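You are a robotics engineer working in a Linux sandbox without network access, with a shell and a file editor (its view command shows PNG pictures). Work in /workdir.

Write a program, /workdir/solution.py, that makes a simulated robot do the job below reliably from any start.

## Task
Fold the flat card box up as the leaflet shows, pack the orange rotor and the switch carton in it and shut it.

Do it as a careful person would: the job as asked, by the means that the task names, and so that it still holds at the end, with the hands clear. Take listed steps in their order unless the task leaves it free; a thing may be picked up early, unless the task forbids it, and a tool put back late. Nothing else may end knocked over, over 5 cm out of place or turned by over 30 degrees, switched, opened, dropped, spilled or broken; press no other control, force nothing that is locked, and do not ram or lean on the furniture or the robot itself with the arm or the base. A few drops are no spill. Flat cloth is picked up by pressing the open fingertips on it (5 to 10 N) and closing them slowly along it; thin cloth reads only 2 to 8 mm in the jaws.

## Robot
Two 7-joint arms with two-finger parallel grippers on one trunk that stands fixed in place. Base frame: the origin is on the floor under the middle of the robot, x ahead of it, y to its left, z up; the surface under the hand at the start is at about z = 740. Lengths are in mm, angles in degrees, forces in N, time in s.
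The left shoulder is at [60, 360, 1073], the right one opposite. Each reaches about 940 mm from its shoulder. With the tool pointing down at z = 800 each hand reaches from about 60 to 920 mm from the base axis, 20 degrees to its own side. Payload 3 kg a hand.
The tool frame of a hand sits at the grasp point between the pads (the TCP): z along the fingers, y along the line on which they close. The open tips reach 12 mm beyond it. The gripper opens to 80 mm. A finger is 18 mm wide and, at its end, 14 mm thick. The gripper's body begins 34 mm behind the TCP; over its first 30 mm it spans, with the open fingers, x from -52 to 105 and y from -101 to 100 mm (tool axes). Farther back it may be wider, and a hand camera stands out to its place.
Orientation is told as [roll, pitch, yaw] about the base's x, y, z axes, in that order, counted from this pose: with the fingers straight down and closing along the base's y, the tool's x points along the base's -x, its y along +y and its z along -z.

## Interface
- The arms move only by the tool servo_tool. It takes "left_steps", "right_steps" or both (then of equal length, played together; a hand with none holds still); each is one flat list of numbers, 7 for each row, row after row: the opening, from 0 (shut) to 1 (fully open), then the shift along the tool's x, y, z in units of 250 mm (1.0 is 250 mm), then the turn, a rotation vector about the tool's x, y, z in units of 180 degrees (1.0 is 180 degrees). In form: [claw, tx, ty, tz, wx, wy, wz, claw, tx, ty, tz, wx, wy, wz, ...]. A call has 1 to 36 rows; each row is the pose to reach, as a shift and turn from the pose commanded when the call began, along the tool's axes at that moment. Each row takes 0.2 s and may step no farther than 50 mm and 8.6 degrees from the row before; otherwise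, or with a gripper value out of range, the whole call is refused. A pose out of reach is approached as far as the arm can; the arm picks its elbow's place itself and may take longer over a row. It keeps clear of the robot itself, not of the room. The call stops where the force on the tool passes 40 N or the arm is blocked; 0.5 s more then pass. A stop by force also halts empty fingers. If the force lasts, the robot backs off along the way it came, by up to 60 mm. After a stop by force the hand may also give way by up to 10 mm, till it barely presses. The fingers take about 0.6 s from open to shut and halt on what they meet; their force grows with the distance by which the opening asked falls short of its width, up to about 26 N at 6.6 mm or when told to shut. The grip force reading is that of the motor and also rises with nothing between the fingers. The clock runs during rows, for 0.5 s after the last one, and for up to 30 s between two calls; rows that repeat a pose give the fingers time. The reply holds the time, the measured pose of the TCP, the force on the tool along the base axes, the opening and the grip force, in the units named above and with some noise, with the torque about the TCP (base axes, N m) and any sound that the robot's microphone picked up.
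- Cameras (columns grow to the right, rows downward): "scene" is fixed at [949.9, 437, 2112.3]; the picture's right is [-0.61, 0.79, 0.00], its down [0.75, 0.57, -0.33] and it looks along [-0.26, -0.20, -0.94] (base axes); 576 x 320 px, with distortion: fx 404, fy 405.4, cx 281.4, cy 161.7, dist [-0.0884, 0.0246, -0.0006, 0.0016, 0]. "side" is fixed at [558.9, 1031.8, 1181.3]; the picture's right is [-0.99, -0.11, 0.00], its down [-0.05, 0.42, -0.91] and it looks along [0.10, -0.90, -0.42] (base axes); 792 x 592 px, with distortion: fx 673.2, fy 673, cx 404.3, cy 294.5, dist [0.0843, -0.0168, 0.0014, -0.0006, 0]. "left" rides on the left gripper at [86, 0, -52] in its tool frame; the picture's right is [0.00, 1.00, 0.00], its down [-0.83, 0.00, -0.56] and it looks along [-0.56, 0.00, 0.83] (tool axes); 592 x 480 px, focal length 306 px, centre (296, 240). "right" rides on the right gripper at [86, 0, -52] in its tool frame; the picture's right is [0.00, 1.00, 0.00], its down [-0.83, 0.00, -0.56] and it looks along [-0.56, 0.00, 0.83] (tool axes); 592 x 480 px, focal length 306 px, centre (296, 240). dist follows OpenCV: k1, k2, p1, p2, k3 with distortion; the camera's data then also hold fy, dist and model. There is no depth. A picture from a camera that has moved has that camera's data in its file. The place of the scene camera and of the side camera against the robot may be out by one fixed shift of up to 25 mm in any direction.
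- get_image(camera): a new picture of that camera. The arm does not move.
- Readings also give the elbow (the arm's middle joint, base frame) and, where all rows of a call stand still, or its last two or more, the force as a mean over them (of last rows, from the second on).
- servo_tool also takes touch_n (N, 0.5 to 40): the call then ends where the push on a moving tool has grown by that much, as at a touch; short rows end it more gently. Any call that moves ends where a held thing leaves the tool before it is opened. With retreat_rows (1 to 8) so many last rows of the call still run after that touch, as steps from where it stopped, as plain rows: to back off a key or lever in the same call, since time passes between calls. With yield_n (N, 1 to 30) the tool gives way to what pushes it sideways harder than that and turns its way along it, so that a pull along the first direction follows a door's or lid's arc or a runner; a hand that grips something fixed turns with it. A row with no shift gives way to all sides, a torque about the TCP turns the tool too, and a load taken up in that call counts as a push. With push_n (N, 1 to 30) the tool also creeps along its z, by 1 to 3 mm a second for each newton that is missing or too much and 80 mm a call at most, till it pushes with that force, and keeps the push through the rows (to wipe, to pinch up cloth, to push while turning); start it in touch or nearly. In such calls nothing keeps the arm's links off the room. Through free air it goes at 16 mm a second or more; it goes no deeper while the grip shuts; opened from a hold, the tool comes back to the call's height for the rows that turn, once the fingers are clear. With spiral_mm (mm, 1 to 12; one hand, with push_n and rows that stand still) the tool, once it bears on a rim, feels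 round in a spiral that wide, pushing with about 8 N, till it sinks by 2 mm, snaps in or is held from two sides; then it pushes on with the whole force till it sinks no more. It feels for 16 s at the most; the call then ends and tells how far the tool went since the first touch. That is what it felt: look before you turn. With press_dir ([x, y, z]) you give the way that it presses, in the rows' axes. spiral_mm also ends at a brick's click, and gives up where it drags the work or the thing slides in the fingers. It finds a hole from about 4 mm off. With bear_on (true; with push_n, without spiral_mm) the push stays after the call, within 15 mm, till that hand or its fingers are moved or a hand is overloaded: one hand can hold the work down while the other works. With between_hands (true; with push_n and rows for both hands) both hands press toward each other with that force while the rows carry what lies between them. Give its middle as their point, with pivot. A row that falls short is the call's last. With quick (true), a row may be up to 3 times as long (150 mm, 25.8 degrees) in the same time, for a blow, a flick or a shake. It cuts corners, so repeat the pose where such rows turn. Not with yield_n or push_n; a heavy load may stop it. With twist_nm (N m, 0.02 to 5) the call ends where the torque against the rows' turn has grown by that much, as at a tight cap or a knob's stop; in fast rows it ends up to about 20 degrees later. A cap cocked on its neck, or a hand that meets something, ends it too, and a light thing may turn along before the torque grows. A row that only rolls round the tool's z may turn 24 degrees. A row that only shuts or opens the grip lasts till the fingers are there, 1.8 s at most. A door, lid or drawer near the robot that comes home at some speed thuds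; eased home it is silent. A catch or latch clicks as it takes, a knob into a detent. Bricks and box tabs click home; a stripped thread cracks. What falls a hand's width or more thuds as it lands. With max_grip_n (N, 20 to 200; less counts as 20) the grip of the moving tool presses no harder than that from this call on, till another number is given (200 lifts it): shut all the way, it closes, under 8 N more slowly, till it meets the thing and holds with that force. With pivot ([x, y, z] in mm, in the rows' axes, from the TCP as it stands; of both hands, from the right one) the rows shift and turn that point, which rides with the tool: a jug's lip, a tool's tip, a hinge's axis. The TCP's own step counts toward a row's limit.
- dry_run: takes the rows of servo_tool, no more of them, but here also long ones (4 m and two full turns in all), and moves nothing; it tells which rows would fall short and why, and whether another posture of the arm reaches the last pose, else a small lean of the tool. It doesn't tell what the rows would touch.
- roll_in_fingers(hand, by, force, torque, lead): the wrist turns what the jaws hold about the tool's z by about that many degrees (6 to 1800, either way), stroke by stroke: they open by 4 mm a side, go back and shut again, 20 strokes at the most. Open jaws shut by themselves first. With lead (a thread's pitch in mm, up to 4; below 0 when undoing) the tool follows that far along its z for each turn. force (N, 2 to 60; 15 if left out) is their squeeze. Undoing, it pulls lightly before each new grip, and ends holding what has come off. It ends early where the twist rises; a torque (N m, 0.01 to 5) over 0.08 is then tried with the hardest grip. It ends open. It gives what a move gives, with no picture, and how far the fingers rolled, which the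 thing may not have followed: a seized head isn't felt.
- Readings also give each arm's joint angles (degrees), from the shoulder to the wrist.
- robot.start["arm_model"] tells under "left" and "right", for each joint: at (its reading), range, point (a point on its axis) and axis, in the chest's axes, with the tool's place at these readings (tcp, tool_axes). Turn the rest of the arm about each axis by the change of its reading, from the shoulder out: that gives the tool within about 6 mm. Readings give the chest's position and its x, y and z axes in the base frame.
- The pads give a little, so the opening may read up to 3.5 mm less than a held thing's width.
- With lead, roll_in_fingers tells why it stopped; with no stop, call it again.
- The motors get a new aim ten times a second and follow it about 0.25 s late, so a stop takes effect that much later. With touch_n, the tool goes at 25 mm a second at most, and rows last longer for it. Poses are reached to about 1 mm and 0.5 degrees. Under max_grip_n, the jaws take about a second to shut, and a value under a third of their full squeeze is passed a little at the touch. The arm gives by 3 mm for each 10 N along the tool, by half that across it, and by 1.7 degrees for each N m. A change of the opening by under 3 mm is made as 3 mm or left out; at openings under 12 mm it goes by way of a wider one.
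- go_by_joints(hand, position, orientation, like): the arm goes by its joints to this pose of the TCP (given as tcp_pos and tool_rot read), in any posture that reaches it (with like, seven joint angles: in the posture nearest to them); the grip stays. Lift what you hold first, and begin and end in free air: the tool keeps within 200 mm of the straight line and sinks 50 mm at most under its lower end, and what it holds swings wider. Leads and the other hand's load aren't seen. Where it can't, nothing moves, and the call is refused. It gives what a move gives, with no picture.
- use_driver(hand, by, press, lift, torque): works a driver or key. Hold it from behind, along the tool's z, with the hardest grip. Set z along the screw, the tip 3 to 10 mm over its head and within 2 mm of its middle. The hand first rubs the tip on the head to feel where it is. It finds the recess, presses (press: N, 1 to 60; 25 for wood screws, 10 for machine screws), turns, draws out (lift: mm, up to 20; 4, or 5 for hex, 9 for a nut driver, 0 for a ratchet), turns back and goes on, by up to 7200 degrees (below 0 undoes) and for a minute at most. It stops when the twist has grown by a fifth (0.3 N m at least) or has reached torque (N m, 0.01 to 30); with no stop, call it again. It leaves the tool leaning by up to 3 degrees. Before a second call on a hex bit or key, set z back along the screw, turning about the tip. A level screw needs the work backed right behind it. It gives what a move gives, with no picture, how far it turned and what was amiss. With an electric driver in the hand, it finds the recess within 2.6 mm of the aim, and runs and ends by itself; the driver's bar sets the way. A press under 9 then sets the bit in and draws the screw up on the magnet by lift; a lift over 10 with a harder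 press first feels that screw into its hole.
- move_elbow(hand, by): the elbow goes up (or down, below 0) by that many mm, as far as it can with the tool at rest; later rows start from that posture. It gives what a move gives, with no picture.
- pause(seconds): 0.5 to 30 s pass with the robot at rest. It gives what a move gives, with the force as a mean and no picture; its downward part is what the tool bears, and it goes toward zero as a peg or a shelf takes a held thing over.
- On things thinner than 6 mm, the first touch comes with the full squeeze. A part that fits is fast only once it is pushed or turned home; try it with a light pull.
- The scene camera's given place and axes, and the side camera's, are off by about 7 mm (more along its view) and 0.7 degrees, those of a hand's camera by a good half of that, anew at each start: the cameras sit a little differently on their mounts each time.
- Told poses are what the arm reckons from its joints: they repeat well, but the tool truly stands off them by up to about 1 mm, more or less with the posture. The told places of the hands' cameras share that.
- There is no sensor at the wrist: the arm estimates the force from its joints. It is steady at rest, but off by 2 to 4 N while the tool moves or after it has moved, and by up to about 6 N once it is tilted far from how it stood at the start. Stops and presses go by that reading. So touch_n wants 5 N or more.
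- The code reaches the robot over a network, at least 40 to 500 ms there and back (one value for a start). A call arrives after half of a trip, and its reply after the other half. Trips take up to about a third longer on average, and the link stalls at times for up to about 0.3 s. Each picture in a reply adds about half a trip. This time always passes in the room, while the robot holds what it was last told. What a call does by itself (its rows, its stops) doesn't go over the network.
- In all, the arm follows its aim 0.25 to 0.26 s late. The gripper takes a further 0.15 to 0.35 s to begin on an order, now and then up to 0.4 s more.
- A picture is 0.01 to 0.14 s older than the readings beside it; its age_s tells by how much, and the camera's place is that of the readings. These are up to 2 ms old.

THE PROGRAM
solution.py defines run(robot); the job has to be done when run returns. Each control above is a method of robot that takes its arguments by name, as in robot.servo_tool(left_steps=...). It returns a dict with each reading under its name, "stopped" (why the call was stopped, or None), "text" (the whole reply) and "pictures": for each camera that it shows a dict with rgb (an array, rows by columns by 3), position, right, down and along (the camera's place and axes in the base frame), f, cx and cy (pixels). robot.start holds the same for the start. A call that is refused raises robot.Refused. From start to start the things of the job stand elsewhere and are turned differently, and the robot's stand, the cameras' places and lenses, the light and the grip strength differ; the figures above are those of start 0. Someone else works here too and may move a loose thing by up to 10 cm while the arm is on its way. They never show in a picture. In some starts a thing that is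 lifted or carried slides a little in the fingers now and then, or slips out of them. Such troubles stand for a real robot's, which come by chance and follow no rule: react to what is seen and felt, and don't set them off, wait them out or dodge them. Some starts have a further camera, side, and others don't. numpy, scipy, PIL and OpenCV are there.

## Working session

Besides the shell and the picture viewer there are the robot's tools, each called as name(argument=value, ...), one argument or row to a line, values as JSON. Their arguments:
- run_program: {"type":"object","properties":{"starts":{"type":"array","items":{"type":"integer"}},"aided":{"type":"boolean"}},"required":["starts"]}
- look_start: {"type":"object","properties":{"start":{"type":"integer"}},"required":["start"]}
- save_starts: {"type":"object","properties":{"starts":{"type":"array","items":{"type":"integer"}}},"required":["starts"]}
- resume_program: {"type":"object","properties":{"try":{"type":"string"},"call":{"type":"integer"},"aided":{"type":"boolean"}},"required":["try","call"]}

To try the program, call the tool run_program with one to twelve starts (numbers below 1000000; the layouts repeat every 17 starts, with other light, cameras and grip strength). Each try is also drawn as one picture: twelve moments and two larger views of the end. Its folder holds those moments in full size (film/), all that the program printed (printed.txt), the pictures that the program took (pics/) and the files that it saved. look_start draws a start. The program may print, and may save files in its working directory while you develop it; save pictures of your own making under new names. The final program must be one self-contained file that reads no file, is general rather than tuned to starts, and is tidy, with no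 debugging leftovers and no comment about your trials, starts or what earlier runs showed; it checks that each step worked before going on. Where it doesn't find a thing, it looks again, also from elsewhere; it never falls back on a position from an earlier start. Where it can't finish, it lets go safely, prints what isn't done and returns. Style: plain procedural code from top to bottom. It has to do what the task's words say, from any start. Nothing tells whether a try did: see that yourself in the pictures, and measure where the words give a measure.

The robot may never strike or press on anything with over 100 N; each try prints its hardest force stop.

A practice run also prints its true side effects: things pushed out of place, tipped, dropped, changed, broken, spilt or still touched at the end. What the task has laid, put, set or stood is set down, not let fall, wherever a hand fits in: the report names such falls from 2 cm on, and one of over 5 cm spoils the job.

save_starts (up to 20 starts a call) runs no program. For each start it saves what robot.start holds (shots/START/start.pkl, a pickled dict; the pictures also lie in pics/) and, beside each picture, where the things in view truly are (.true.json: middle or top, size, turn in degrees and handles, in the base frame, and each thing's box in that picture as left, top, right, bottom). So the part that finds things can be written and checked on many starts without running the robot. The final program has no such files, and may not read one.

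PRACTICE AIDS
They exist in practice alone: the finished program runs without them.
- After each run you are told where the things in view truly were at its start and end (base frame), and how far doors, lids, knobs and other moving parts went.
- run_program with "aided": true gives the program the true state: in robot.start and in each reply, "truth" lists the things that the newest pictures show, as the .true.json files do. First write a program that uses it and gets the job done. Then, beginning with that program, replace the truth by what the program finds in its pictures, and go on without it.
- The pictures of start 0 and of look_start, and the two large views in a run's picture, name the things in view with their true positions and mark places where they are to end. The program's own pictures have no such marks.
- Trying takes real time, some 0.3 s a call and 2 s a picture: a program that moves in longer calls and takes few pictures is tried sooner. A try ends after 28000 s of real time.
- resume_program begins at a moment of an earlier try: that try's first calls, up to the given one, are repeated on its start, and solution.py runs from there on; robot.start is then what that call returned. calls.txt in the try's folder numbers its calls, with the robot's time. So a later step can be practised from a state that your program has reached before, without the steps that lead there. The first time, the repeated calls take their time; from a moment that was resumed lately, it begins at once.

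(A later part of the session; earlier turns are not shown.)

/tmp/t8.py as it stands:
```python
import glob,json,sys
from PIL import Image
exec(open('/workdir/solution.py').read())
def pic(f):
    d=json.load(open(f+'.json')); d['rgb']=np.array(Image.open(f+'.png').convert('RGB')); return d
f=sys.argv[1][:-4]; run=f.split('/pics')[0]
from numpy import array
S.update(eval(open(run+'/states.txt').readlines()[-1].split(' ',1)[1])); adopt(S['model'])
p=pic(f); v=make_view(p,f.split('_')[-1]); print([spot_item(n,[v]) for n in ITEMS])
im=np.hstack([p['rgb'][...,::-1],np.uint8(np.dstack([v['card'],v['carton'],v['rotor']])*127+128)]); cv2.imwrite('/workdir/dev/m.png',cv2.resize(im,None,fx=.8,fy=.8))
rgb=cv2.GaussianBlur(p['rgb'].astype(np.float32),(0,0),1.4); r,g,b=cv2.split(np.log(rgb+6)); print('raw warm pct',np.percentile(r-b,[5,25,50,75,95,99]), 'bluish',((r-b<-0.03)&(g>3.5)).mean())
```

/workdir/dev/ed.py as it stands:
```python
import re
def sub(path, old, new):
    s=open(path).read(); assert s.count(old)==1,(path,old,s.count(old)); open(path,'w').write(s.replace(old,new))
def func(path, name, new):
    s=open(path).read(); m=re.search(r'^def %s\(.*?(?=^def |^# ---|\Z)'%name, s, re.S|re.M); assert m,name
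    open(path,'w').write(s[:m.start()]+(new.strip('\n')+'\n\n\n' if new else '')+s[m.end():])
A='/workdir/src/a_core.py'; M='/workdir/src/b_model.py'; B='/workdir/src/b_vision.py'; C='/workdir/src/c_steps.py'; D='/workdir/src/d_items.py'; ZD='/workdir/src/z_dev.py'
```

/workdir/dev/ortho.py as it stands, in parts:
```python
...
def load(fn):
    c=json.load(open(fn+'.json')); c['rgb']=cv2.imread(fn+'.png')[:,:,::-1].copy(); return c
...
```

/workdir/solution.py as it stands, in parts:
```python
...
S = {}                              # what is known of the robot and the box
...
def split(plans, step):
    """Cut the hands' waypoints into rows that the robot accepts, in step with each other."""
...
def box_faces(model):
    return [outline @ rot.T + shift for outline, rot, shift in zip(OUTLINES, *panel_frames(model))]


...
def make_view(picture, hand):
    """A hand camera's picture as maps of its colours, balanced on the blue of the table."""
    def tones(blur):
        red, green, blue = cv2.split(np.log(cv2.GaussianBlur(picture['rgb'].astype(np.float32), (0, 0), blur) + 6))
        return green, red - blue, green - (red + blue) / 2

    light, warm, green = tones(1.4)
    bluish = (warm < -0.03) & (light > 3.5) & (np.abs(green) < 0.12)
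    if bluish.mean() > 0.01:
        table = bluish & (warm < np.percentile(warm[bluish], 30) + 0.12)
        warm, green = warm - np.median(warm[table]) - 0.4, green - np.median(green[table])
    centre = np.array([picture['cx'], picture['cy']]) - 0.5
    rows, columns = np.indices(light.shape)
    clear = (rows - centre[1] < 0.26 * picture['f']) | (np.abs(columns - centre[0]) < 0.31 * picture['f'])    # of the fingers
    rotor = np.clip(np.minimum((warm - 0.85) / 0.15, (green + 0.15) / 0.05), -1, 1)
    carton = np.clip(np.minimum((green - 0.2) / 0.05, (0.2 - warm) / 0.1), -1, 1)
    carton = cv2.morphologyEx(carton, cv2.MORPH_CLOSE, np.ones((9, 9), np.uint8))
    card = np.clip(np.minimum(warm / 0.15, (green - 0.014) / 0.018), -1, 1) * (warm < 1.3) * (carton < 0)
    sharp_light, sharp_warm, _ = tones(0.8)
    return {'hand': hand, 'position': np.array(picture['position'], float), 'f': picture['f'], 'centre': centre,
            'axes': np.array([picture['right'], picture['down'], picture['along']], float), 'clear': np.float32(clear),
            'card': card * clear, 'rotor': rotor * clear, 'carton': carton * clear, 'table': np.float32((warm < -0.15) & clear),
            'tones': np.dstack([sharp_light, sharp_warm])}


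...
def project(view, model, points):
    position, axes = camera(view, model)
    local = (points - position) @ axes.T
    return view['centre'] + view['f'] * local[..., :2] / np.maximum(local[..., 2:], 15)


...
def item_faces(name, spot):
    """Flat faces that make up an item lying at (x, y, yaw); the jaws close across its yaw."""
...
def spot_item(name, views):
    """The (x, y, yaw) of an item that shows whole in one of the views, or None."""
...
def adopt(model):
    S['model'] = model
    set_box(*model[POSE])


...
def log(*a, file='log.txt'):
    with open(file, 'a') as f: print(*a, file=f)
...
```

View /workdir/dev/m.png

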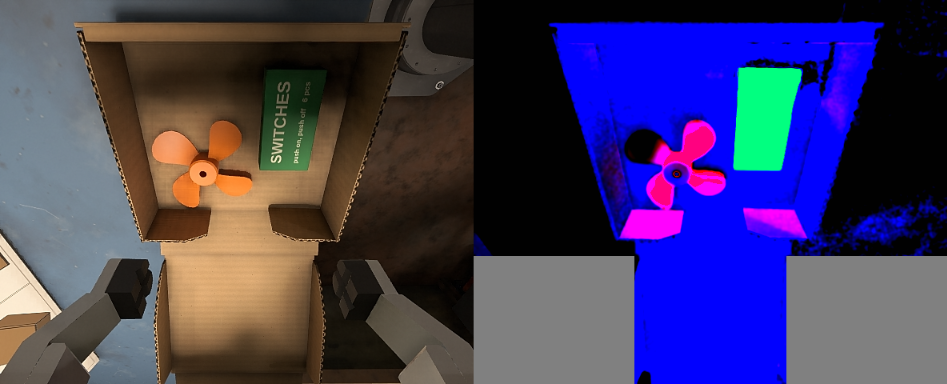

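```bash
cd /workdir; cat > /tmp/t9.py <<'E'
import glob,json,sys,pickle,os
from PIL import Image
exec(open('/workdir/solution.py').read())
from numpy import array
def pic(f):
    d=json.load(open(f+'.json')); d['rgb']=np.array(Image.open(f+'.png').convert('RGB')); return d
def feats(p):
    red, green, blue = cv2.split(np.log(cv2.GaussianBlur(p['rgb'].astype(np.float32), (0, 0), 1.4) + 6))
    light,warm,gr=green, red - blue, green - (red + blue) / 2
    bluish = (warm < -0.03) & (light > 3.5) & (np.abs(gr) < 0.12)
    if bluish.mean() > 0.01:
        table = bluish & (warm < np.percentile(warm[bluish], 30) + 0.12)
        warm, gr = warm - np.median(warm[table]) - 0.4, gr - np.median(gr[table])
    return light,warm,gr
if __name__=='__main__':
  for run in sorted(glob.glob('/workdir/runs/072_*')):
    L=open(run+'/log.txt').read()
    if 'packirotor' not in L: continue
    st_=[l for l in open(run+'/states.txt')]; n=[l for l in L.split('\n') if l.startswith('packirotor')][-1].split('#')[1].split()[0]
    S.update(eval([l for l in st_ if l.startswith(n+' ')][0].split(' ',1)[1])); adopt(S['model'])
    # the inside picture: right picture without a left one just before
    fs=sorted(glob.glob(run+'/pics/*_right.png')); 
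    f=[f for f in fs if abs(json.load(open(f[:-4]+'.json'))['position'][2]-954)<6][-1][:-4]
    p=pic(f); v=make_view(p,'right'); light,warm,gr=feats(p)
    spot=np.append((S['origin']+S['axes']@[34,29,0])[:2],90)
    m=np.zeros(light.shape,np.uint8)
    for face in item_faces('rotor',spot): cv2.fillPoly(m,[np.int32(project(v,S['model'],face+3*Z))],1)
    r=cv2.erode(m,np.ones((7,7),np.uint8))>0
    c=np.zeros_like(m)
    for face in box_faces(S['model']): cv2.fillPoly(c,[np.int32(project(v,S['model'],face))],1)
    c=(cv2.erode(c,np.ones((9,9),np.uint8))>0)&(cv2.dilate(m,np.ones((21,21),np.uint8))==0)&(v['clear']>0)&(cv2.dilate(v['carton'],np.ones((15,15),np.uint8))<0)
    rg=warm/2-gr
    q=lambda a,k,ps: ' '.join('%.2f'%x for x in np.percentile(a[k],ps))
    print(run[-2:],'rotor w',q(warm,r,[5,20,50]),'g',q(gr,r,[5,20,50,90]),'rg',q(rg,r,[5,20,50]),'| card w',q(warm,c,[50,90,99]),'g',q(gr,c,[1,10,50]),'rg',q(rg,c,[50,90,99]), spot_item('rotor',[v]) is not None)
E
python3 /tmp/t9.py
```

```text
34 rotor w 0.68 0.86 1.40 g -0.06 -0.04 0.09 0.20 rg 0.40 0.46 0.59 | card w 0.50 0.68 0.94 g -0.01 0.03 0.04 rg 0.20 0.28 0.44 True
35 rotor w 0.83 1.28 1.50 g -0.07 0.05 0.13 0.19 rg 0.49 0.59 0.61 | card w 0.47 0.64 0.73 g 0.00 0.02 0.03 rg 0.20 0.26 0.34 True
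37 rotor w 0.58 0.71 1.24 g -0.05 -0.02 0.08 0.17 rg 0.33 0.36 0.49 | card w 0.50 0.72 1.08 g 0.00 0.03 0.05 rg 0.20 0.30 0.49 False
39 rotor w 0.70 0.87 1.36 g -0.07 -0.04 0.08 0.18 rg 0.42 0.47 0.59 | card w 0.49 0.65 0.85 g 0.01 0.02 0.03 rg 0.21 0.26 0.41 True
46 rotor w 0.65 0.81 1.34 g -0.06 -0.04 0.08 0.20 rg 0.39 0.44 0.58 | card w 0.51 0.67 0.91 g 0.01 0.03 0.04 rg 0.21 0.27 0.43 True
49 rotor w 0.90 1.33 1.49 g -0.06 0.07 0.12 0.21 rg 0.51 0.59 0.62 | card w 0.49 0.69 0.78 g 0.01 0.03 0.04 rg 0.20 0.26 0.35 True
50 rotor w 0.62 0.72 1.29 g -0.07 -0.06 0.07 0.15 rg 0.37 0.42 0.57 | card w 0.46 0.63 0.80 g -0.01 0.02 0.03 rg 0.20 0.26 0.41 True
59 rotor w 0.69 0.83 1.45 g -0.08 -0.06 0.11 0.20 rg 0.42 0.48 0.60 | card w 0.49 0.69 0.84 g 0.01 0.03 0.04 rg 0.20 0.27 0.40 True
```

```bash
cd /workdir; cp solution.py /tmp/old_solution.py; python3 - <<'E'
exec(open('/workdir/dev/ed.py').read())
sub(M,"""    rotor = np.clip(np.minimum((warm - 0.85) / 0.15, (green + 0.15) / 0.05), -1, 1)
""","""    red = warm / 2 - green
    shade = np.maximum(np.log(200) - light - red, 0)    # card looks redder in the shade
    rotor = np.clip(np.minimum(red - 0.2 * shade - 0.31, green + 0.15) / 0.05, -1, 1)
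""")
E
./mk vision 072_start59:354; cat > /tmp/t10.py <<'E'
import glob,json,sys,numpy as np
from PIL import Image
from multiprocessing import Pool
O={}; N={}
exec(open('/tmp/old_solution.py').read(),O); exec(open('/workdir/solution.py').read(),N)
def pic(f):
    d=json.load(open(f+'.json')); d['rgb']=np.array(Image.open(f+'.png').convert('RGB')); return d
def one(f):
    out=[]
    for G in (O,N):
        G['adopt'](np.zeros(29)); v=G['make_view'](pic(f[:-4]),'right'); s=G['spot_item']('rotor',[v])
        if s is None: out.append(None); continue
        fa=G['item_faces']('rotor',s); out.append((s,G['overlap'](v,'rotor',G['S']['model'],fa)/G['overlap'](v,'clear',G['S']['model'],fa)))
    return f,out
fs=[]
for r in sorted(glob.glob('/workdir/runs/06[145]_*')+glob.glob('/workdir/runs/072_*')):
    a=sorted(glob.glob(r+'/pics/*_right.png')); fs+=sorted(set(a[1:8]+a[-8:]))
R=Pool(4).map(one,fs)
both=[(o[0][1],o[1][1],np.linalg.norm((o[0][0]-o[1][0])[:2])) for f,o in R if o[0] and o[1]]; b=np.array(both)
print(len(fs),len(b),'old',np.percentile(b[:,0],[0,5,25,50]).round(2),'new',np.percentile(b[:,1],[0,5,25,50]).round(2),'shift',np.percentile(b[:,2],[50,95,100]).round(1))
for f,o in R:
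    if bool(o[0])!=bool(o[1]) or o[0] and (np.linalg.norm((o[0][0]-o[1][0])[:2])>4 or o[1][1]<0.5): print(f[14:],[None if x is None else (x[0].round(),round(x[1],2)) for x in o])
E
nproc; time python3 /tmp/t10.py
```

```text
2
444 118 old [0.4 0.4 0.5 0.6] new [0.6 0.7 0.8 0.9] shift [0.8 2.3 3.1]
061_start5/pics/450_right.png [None, (array([640., 116.,  89.]), 0.73)]
065_start20/pics/005_right.png [None, (array([864., -52.,   0.]), 0.75)]
065_start20/pics/010_right.png [None, (array([864., -52.,   0.]), 0.78)]
065_start22/pics/056_right.png [(array([738., -64.,  11.]), 0.67), None]
065_start30/pics/461_right.png [None, (array([609., 138.,  90.]), 0.77)]
072_start35/pics/004_right.png [None, (array([ 595., -232.,   45.]), 0.83)]
072_start35/pics/009_right.png [None, (array([ 597., -233.,   45.]), 0.83)]
072_start35/pics/013_right.png [None, (array([ 598., -235.,   45.]), 0.77)]
072_start37/pics/004_right.png [None, (array([856., -48.,  88.]), 0.51)]
072_start37/pics/466_right.png [None, (array([771., -82.,  90.]), 0.42)]
072_start37/pics/484_right.png [None, (array([627., 116.,  90.]), 0.49)]
072_start37/pics/486_right.png [None, (array([627., 119.,  90.]), 0.87)]
real	0m27.260s
user	0m46.954s
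sys	0m4.511s
```

resume_program(
  try="072_start59",
  call=354,
  aided=true,
)

```text
start 59: the program ran to its end; ended at 648 s after 37 calls; force stops 0; side effects: none; picture: runs/073_start59/film.png
truly, at the start (base frame, mm): flat card box middle [570.0, 187.0, 741.0], turned 2.0 degrees; orange rotor middle [781.0, -156.0, 749.0], turned -28.0 degrees; flat card box inside top [570.0, 188.0, 743.0], turned 2.0 degrees; switch carton middle [544.0, -175.0, 749.0], turned -119.0 degrees; flat card box back wall middle [566.0, 300.0, 741.0], turned to -0.0 degrees (shut 90.0, open 0.0); flat card box right back ear middle [684.0, 304.0, 741.0], turned to 0.0 degrees (shut 90.0, open 0.0); flat card box right side middle [688.0, 191.0, 741.0], turned to 0.0 degrees (shut 90.0, open 0.0); flat card box lid middle [562.0, 408.0, 741.0], turned to 0.0 degrees (shut 90.0, open 0.0); flat card box right lid wing middle [669.0, 415.0, 741.0], turned to 0.0 degrees (shut 90.0, open 0.0); flat card box left back ear middle [448.0, 295.0, 741.0], turned to 0.0 degrees (shut 90.0, open 0.0); flat card box left side middle [452.0, 182.0, 741.0], turned to 0.0 degrees (shut 90.0, open 0.0); flat card box left lid wing middle [454.0, 407.0, 741.0], turned to 0.0 degrees (shut 90.0, open 0.0); flat card box front wall middle [575.0, 74.0, 741.0], turned to -0.0 degrees (shut 90.0, open 0.0); flat card box right front ear middle [693.0, 79.0, 741.0], turned to -0.0 degrees (shut 90.0, open 0.0); leaflet middle [910.0, 194.0, 873.0], turned -90.0 degrees; flat card box lid flap middle [557.0, 511.0, 741.0], turned to 0.0 degrees (shut 90.0, open 0.0)
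truly, at the end (base frame, mm): flat card box middle [467.0, 169.0, 741.0], turned 2.0 degrees; orange rotor middle [500.0, 201.0, 752.0], turned 47.0 degrees; flat card box inside top [467.0, 171.0, 743.0], turned 2.0 degrees; switch carton middle [427.0, 148.0, 752.0], turned -88.0 degrees; flat card box wall top middle [470.0, 86.0, 795.0], turned to 89.1 degrees (shut 90.0, open 0.0); flat card box lid flap middle [470.0, 94.0, 774.0], turned to 87.7 degrees (shut 90.0, open 0.0); flat card box front wall middle [470.0, 82.0, 768.0], turned to 89.5 degrees (shut 90.0, open 0.0); flat card box inner wall middle [470.0, 90.0, 769.0], turned to 90.1 degrees (shut 90.0, open 0.0); flat card box right front ear middle [533.0, 88.0, 768.0], turned to 89.6 degrees (shut 90.0, open 0.0); flat card box left front ear middle [408.0, 84.0, 768.0], turned to 89.6 degrees (shut 90.0, open 0.0); flat card box lid middle [467.0, 176.0, 795.0], turned to 91.9 degrees (shut 90.0, open 0.0); flat card box right lid wing middle [554.0, 176.0, 775.0], turned to 89.0 degrees (shut 90.0, open 0.0); flat card box left lid wing middle [380.0, 170.0, 775.0], turned to 88.0 degrees (shut 90.0, open 0.0); flat card box right side middle [559.0, 172.0, 768.0], turned to 89.2 degrees (shut 90.0, open 0.0); flat card box left side middle [375.0, 166.0, 768.0], turned to 89.2 degrees (shut 90.0, open 0.0); flat card box back wall middle [464.0, 257.0, 768.0], turned to 87.6 degrees (shut 90.0, open 0.0)
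truly, parts that move: flat card box back wall turns from 90 (shut) to 0 (open) degrees: -0 at the start, -0.2 to 90.5 on the way, 87.6 at the end; flat card box right back ear turns from 90 (shut) to 0 (open) degrees: 0 at the start, -0.8 to 167.8 on the way, 89.5 at the end; flat card box right side turns from 90 (shut) to 0 (open) degrees: 0 at the start, 0 to 134.9 on the way, 89.2 at the end; flat card box lid turns from 90 (shut) to 0 (open) degrees: 0 at the start, -0.7 to 91.9 on the way, 91.9 at the end; flat card box right lid wing turns from 90 (shut) to 0 (open) degrees: 0 at the start, 0 to 168.4 on the way, 89 at the end; flat card box left back ear turns from 90 (shut) to 0 (open) degrees: 0 at the start, -1.5 to 168.6 on the way, 89.5 at the end; flat card box left side turns from 90 (shut) to 0 (open) degrees: 0 at the start, 0 to 135.6 on the way, 89.2 at the end; flat card box left lid wing turns from 90 (shut) to 0 (open) degrees: 0 at the start, 0 to 166.5 on the way, 88 at the end
The box is folded, packed and shut.
```

```bash
cd /workdir; grep -A22 "^anchor" runs/073_start59/detail.txt | sed -E 's/#[0-9]+ t=[0-9]+ //; s/sw[-0-9\/]+ //' | cut -c1-130 | head -16; python3 /tmp/t8.py runs/065_start22/pics/056_right.png
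```

```text
anchor R 0 -77 62.7 F -1 1 21 | 0 -2 y2 Ns=89 Fs=89 NF=91 FF=90 NB=88 FB=88 fw=90 wt=88 iw=91 bw=24 flap=50 Nw=88 Fw=89
under L 0 288 65.6 F 2 1 1 R 0 -77 62.6 F -1 2 22 | 0 -2 y2 flap=57
up L 0 53 126.7 F 1 2 1 R 0 -77 62.6 F 0 2 21 | 0 -2 y2 NB=90 FB=90 bw=90 lid=26 flap=55
clamp L 0 57 64.4 F 1 0 1 w80 R -1 -147 82.4 F -1 2 2 | -1 -12 y2 NF=90 lid=60
f105 L 0 58 64.9 F 1 3 0 w80 R 0 -71 90.1 F -1 -3 2 | 0 1 y2 bw=87 lid=68 flap=106
g159 L 0 54 63.5 F 2 2 4 w80 R 0 -72 79.3 F 0 -2 2 | -1 1 y2 bw=89 lid=69 flap=112
g163 L 0 52 62.1 F 1 0 3 w80 R 0 -75 69.9 F 0 -2 0 | 0 0 y2 lid=72 flap=111
g166 L 0 51 60.2 F 2 2 4 w80 R 1 -77 68.1 F 1 -2 1 | 0 0 y2 lid=76
g168 L 0 52 58.8 F 1 3 3 w80 R 1 -80 67.5 F 1 -2 2 | 0 0 y2 lid=79 flap=103
g172 L 0 49 56.3 F 0 0 2 w80 R 0 -174 91.4 F 0 2 2 | -2 -3 y2 bw=87 lid=84 flap=92
g176 L 0 49 53.7 F 0 2 2 w80 R 0 -174 91.5 F 1 2 2 | -2 -3 y2 lid=88 flap=90
g180 L 0 49 51.2 F 1 0 1 w80 R 0 -174 91.4 F 1 2 2 | -2 -3 y2 lid=92 flap=88
home out 50 | -2 -3 y2 
== shuttlid box 467 170 2.1 e 0.1 0.3 0.2 Ns=90/89 Fs=90/89 NF=90/90 FF=90/90 NB=90/90 FB=90/90 fw=90/90 wt=90/89 iw=90/90 bw=89/8
[None, array([607.2, -36.2, 150. ])]
raw warm pct [-0.5 -0.5  0.   0.3  0.4  0.5] bluish 0.422290259009009
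```

View /workdir/dev/m.png

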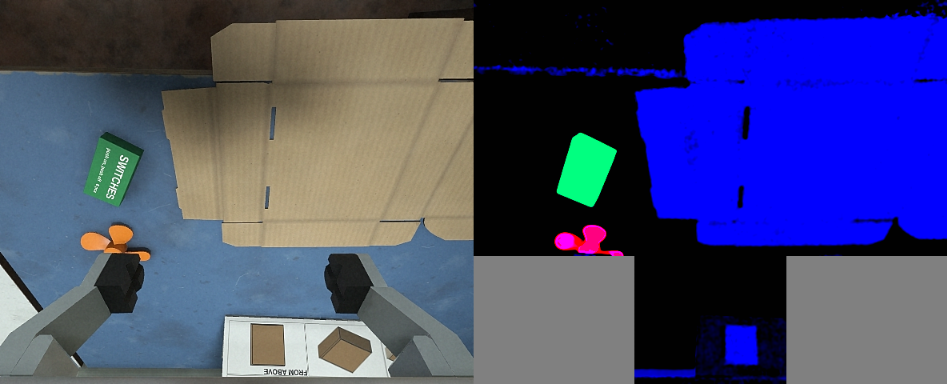

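```bash
cd /workdir; ls; wc -l src/*; cat mk; ls runs | tail -20
```

```text
dev
mk
pics
runs
shots
solution.py
src
start0
  256 src/a_core.py
  345 src/b_model.py
  109 src/b_vision.py
  492 src/c_steps.py
  245 src/d_items.py
   95 src/z_dev.py
 1542 total
#!/usr/bin/env python3
# mk truth|vision [run call]
import sys,glob,re
kind=sys.argv[1]
parts=['a_core','b_model','b_vision','c_steps','d_items']
s='\n'.join(open('/workdir/src/%s.py'%p).read() for p in parts)
if len(sys.argv)>2 and sys.argv[2]=='final':
    s='\n'.join(l[4:].replace('  #undent','') if l.endswith('#undent') else l for l in s.split('\n') if not l.endswith('#dev'))
else:
    s+=open('/workdir/src/z_dev.py').read()
    tab={}
    for arg in sys.argv[2:]:
        t,c=arg.split(':'); d='/workdir/runs/'+t
        l=[l for l in open(d+'/states.txt') if l.startswith(c+' ')][0]
        clock=[float(x.split()[1]) for x in open(d+'/calls.txt') if x.split()[0]==c][0]
        tab[clock]='(%s, %s)'%(c,l.split(' ',1)[1].strip())
    s+='\nfrom numpy import array\nRESUMES={%s}\n'%', '.join('%s: %s'%kv for kv in tab.items())
    import os
    if os.path.exists('/workdir/src/extra.py'): s+=open('/workdir/src/extra.py').read()
open('/workdir/solution.py','w').write(s)
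compile(s,'s','exec')
065_start33
065_start38
065_start42
066_start32
067_start22
068_start22
069_start22
070_start42
071_start42
072_start34
072_start35
072_start37
072_start39
072_start43
072_start44
072_start46
072_start49
072_start50
072_start59
073_start59
```

```bash
cd /workdir; cat src/a_core.py
```

```text
"""Fold the flat card box up, pack the rotor and the switch carton in it, and shut it.

Units are mm, degrees and N. Most points are given in the box frame: its origin
lies on the table under the middle of the box's floor, U runs across the box away
from the robot, V toward the lid and Z up. "Near" and "far" are -U and +U.
"""
import itertools
import re

import cv2
import numpy as np
from scipy.spatial.transform import Rotation

TABLE = 740.0
U, V, Z = np.eye(3)
HANDS = ('left', 'right')
SIGN = {'left': 1, 'right': -1}
SHOULDER = {'left': np.array([60.0, 360.0, 1073.0]), 'right': np.array([60.0, -360.0, 1073.0])}
DOWN = np.diag([-1.0, 1.0, -1.0])   # fingers down, closing along V
TIP = (0, 0, 12)                    # points of the tool: between the fingertips,
HEEL = (9, 0, 12)                   # the tips' edge on the camera's side
TOE = (-9, 0, 12)                   # and their edge on the other side
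ELBOW_OUT = [-50, 22, 60, 138, -25, 45, -62]    # a posture of the left arm that leaves room for the right

S = {}                              # what is known of the robot and the box


class Trouble(Exception):
    """A move did not go as planned; the step may be tried again."""


class GiveUp(Exception):
    """The job cannot be finished."""


# ---------------------------------------------------------------- geometry

def cos_sin(angle):
    return np.cos(np.radians(angle)), np.sin(np.radians(angle))


def turn(axis, angle):
    return cv2.Rodrigues(np.radians(angle) * np.asarray(axis, float))[0]


def ray(angle):
    """Unit vector at this angle from V toward Z."""
    return np.array([0.0, *cos_sin(angle)])


def along(lean=0):
    """Fingers down and closing along V, their tips swung toward +V by lean."""
    return turn(U, lean) @ DOWN


def across(hand, lean=0):
    """Fingers down and closing along U, the hand leaning toward its own arm."""
    return turn(U, -SIGN[hand] * lean) @ turn(Z, -SIGN[hand] * 90) @ DOWN


def flank(rot, toward):
    """The tip corner of shut fingers that leads when they move this way."""
    return (9, 12 * np.sign(rot[:, 1] @ toward), 12)


def set_box(x, y, yaw):
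    S['box'] = np.array([x, y, yaw], float)
    S['origin'], S['axes'] = np.array([x, y, TABLE]), turn(Z, yaw)


def in_box(point):
    return S['axes'].T @ (np.asarray(point, float) - S['origin'])


def place(point, rot, tip=TIP, width=None):
    """Waypoint that puts a point of the tool at a point of the base frame."""
    return np.asarray(point, float) - rot @ np.asarray(tip, float), rot, width


def pose(point, rot, tip=TIP, width=None):
    """Waypoint that puts a point of the tool at a point of the box frame."""
    return place(S['origin'] + S['axes'] @ np.asarray(point, float), S['axes'] @ rot, tip, width)


def stretch(waypoint):
    """How far the right wrist's centre is from its shoulder at this waypoint; 715 mm is the arm's limit."""
    fingers = waypoint[1][:, 2]
    arm = waypoint[0] - 207 * fingers - SHOULDER['right']
    return np.hypot(arm @ fingers, np.linalg.norm(np.cross(arm, fingers)) - 88)


# ---------------------------------------------------------------- moving

def note(reply):
    if 'left_tcp_pos' in reply:
        S['reply'] = reply
    S['clicks'] += sum(line.count('click') for line in reply['text'].split('\n') if 'heard' in line)
    dev_note(reply)  #dev
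    return reply


def measured(hand):
    reply = S['reply']
    rot = Rotation.from_euler('xyz', reply[hand + '_tool_rot'], degrees=True).as_matrix() @ DOWN
    return np.array(reply[hand + '_tcp_pos'], float), rot


def opening(hand):
    return S['reply'][hand + '_gripper_width']


def is_off_aim(hand):
    (position, rot), aim = measured(hand), S['aim'][hand]
    return np.linalg.norm(position - aim[0]) > 2.5 or np.abs(rot - aim[1]).max() > 0.025


def aim_at_measured(hand):
    S['aim'][hand] = (*measured(hand), S['aim'][hand][2])


def tare(hand):
    S['tare'][hand] = np.array(S['reply'][hand + '_wrist_force'], float)


def force(hand):
    """Force on the tool since the last tare, along the box's axes."""
    return S['axes'].T @ (np.array(S['reply'][hand + '_wrist_force']) - S['tare'][hand])


def split(plans, step):
    """Cut the hands' waypoints into rows that the robot accepts, in step with each other."""
    now = {hand: S['aim'][hand] for hand in plans}
    tracks = {hand: [] for hand in plans}
    for i in range(max(len(plan) for plan in plans.values())):
        legs, count = {}, 1
        for hand, plan in plans.items():
            goal = [old if new is None else new for old, new in zip(now[hand], plan[min(i, len(plan) - 1)])]
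            shift = goal[0] - now[hand][0]
            twist = Rotation.from_matrix(now[hand][1].T @ goal[1]).as_rotvec()
            count = max(count, np.linalg.norm(shift) / step, np.degrees(np.linalg.norm(twist)) / 8)
            legs[hand], now[hand] = (now[hand][0], now[hand][1], shift, twist, goal[2]), tuple(goal)
        count = int(np.ceil(count - 1e-6))
        for hand, (start, rot, shift, twist, width) in legs.items():
            for part in np.arange(1, count + 1) / count:
                tracks[hand].append((start + part * shift, rot @ Rotation.from_rotvec(part * twist).as_matrix(), width))
    return tracks


def as_rows(hand, track):
    start, axes, _ = S['aim'][hand]
    rows = []
    for position, rot, width in track:
        rows += [width / 80, *(axes.T @ (position - start) / 250), *(Rotation.from_matrix(axes.T @ rot).as_rotvec() / np.pi)]
    return [float(value) for value in rows]


def go(left=None, right=None, step=40.0, hold=0, **options):
    """Move one or both hands through waypoints (position, axes, opening; None keeps one)."""
    plans = {hand: plan if isinstance(plan, list) else [plan]
             for hand, plan in zip(HANDS, (left, right)) if plan is not None}
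    tracks = {hand: track + track[-1:] * hold for hand, track in split(plans, step).items()}
    for first in range(0, max(len(track) for track in tracks.values()), 36):
        rows = {hand + '_steps': as_rows(hand, track[first:first + 36]) for hand, track in tracks.items()}
        reply = note(S['robot'].servo_tool(**rows, **options))
        if reply['stopped']:
            found = re.search(r'row (\d+)', reply['stopped'])
            done = first + (int(found.group(1)) - 1 if found else 0)
            rest = {hand: tracks[hand][done:] if hand in tracks else [S['aim'][hand]] for hand in HANDS}
            S['aim'] = {hand: (*measured(hand), rest[hand][0][2]) for hand in HANDS}
            if 'held thing left' not in reply['stopped']:
                raise Trouble(reply['stopped'].split(' (the readings')[0])
            return go(**rest, **options)    # springy card left the fingers: go on, and restore the other hand's push
        S['aim'].update({hand: track[first:first + 36][-1] for hand, track in tracks.items()})
        short = [hand for hand in tracks if hand + ' hand out of reach' in reply['text'] and is_off_aim(hand)]
        for hand in short:
            aim_at_measured(hand)
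        if short:
            raise Trouble('a pose is out of reach')


def move(hand, plan, **options):
    go(**{hand: plan}, **options)


def shift(hand, by, width=None, **options):
    move(hand, (S['aim'][hand][0] + S['axes'] @ np.asarray(by, float), None, width), **options)


def set_jaws(hand, width, hold=3, **options):
    move(hand, (None, None, width), hold=hold, **options)


def raised(hand, height):
    """Waypoint straight above where the hand is aimed, at least this high over the table."""
    position = S['aim'][hand][0].copy()
    position[2] = max(position[2], TABLE + height)
    return position, S['aim'][hand][1], None


def press(hand, point, rot, tip, newtons):
    """Set the tool down on a point of the box and bear on it with this force."""
    point = np.asarray(point, float)
    move(hand, pose(point + 6 * Z, rot, tip), step=20, hold=2)
    tare(hand)
    move(hand, pose(point - newtons / 6 * Z - newtons / 14 * U, rot, tip), step=3, hold=1)
    bear(hand, newtons)


def bear(hand, newtons):
    """Raise or lower a hand that touches until it bears this force."""
    for _ in range(5):
        excess = force(hand)[2] - newtons
        if abs(excess) < 3:
            return
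        shift(hand, [0, 0, np.clip(excess / 3.4, -3, 3)], step=2, hold=1)


def within_reach(waypoint):
    """This waypoint of the right hand, drawn toward its shoulder as far as it takes."""
    position, rot, width = waypoint
    while stretch((position, rot)) > 690:
        position = position + 0.01 * (SHOULDER['right'] - position) * [1, 1, 0]
    return position, rot, width


def home_pose(hand):
    if hand == 'left':
        return pose([0, 255, 190], across(hand), width=80)
    return within_reach(pose([0, -125, 190], across(hand), width=80))


def elbow_out():
    """How far the left elbow stands outside the upright plane through its shoulder and its hand."""
    reach = np.cross(Z, measured('left')[0] - SHOULDER['left'])
    return (np.array(S['reply']['left_elbow']) - SHOULDER['left']) @ reach / np.linalg.norm(reach)


def go_home():
    """Lift both hands off the work and bring them to where their cameras see the whole box."""
    go(**{hand: raised(hand, 130) for hand in HANDS}, step=25)
    go(**{hand: home_pose(hand) for hand in HANDS}, hold=1)
    st('home out %.0f' % elbow_out())  #dev
    for hand in filter(is_off_aim, HANDS):
        log('offaim', hand, measured(hand)[0] - S['aim'][hand][0])  #dev
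        aim_at_measured(hand)
    if elbow_out() < -50:
        position, rot, _ = S['aim']['left']
        angles = Rotation.from_matrix(rot @ DOWN.T).as_euler('xyz', degrees=True)
        try:
            note(S['robot'].go_by_joints(hand='left', position=position.tolist(), orientation=angles.tolist(), like=ELBOW_OUT))
        except S['robot'].Refused:
            log('refused elbow')  #dev
            return
        aim_at_measured('left')
        st('elbow')  #dev
```

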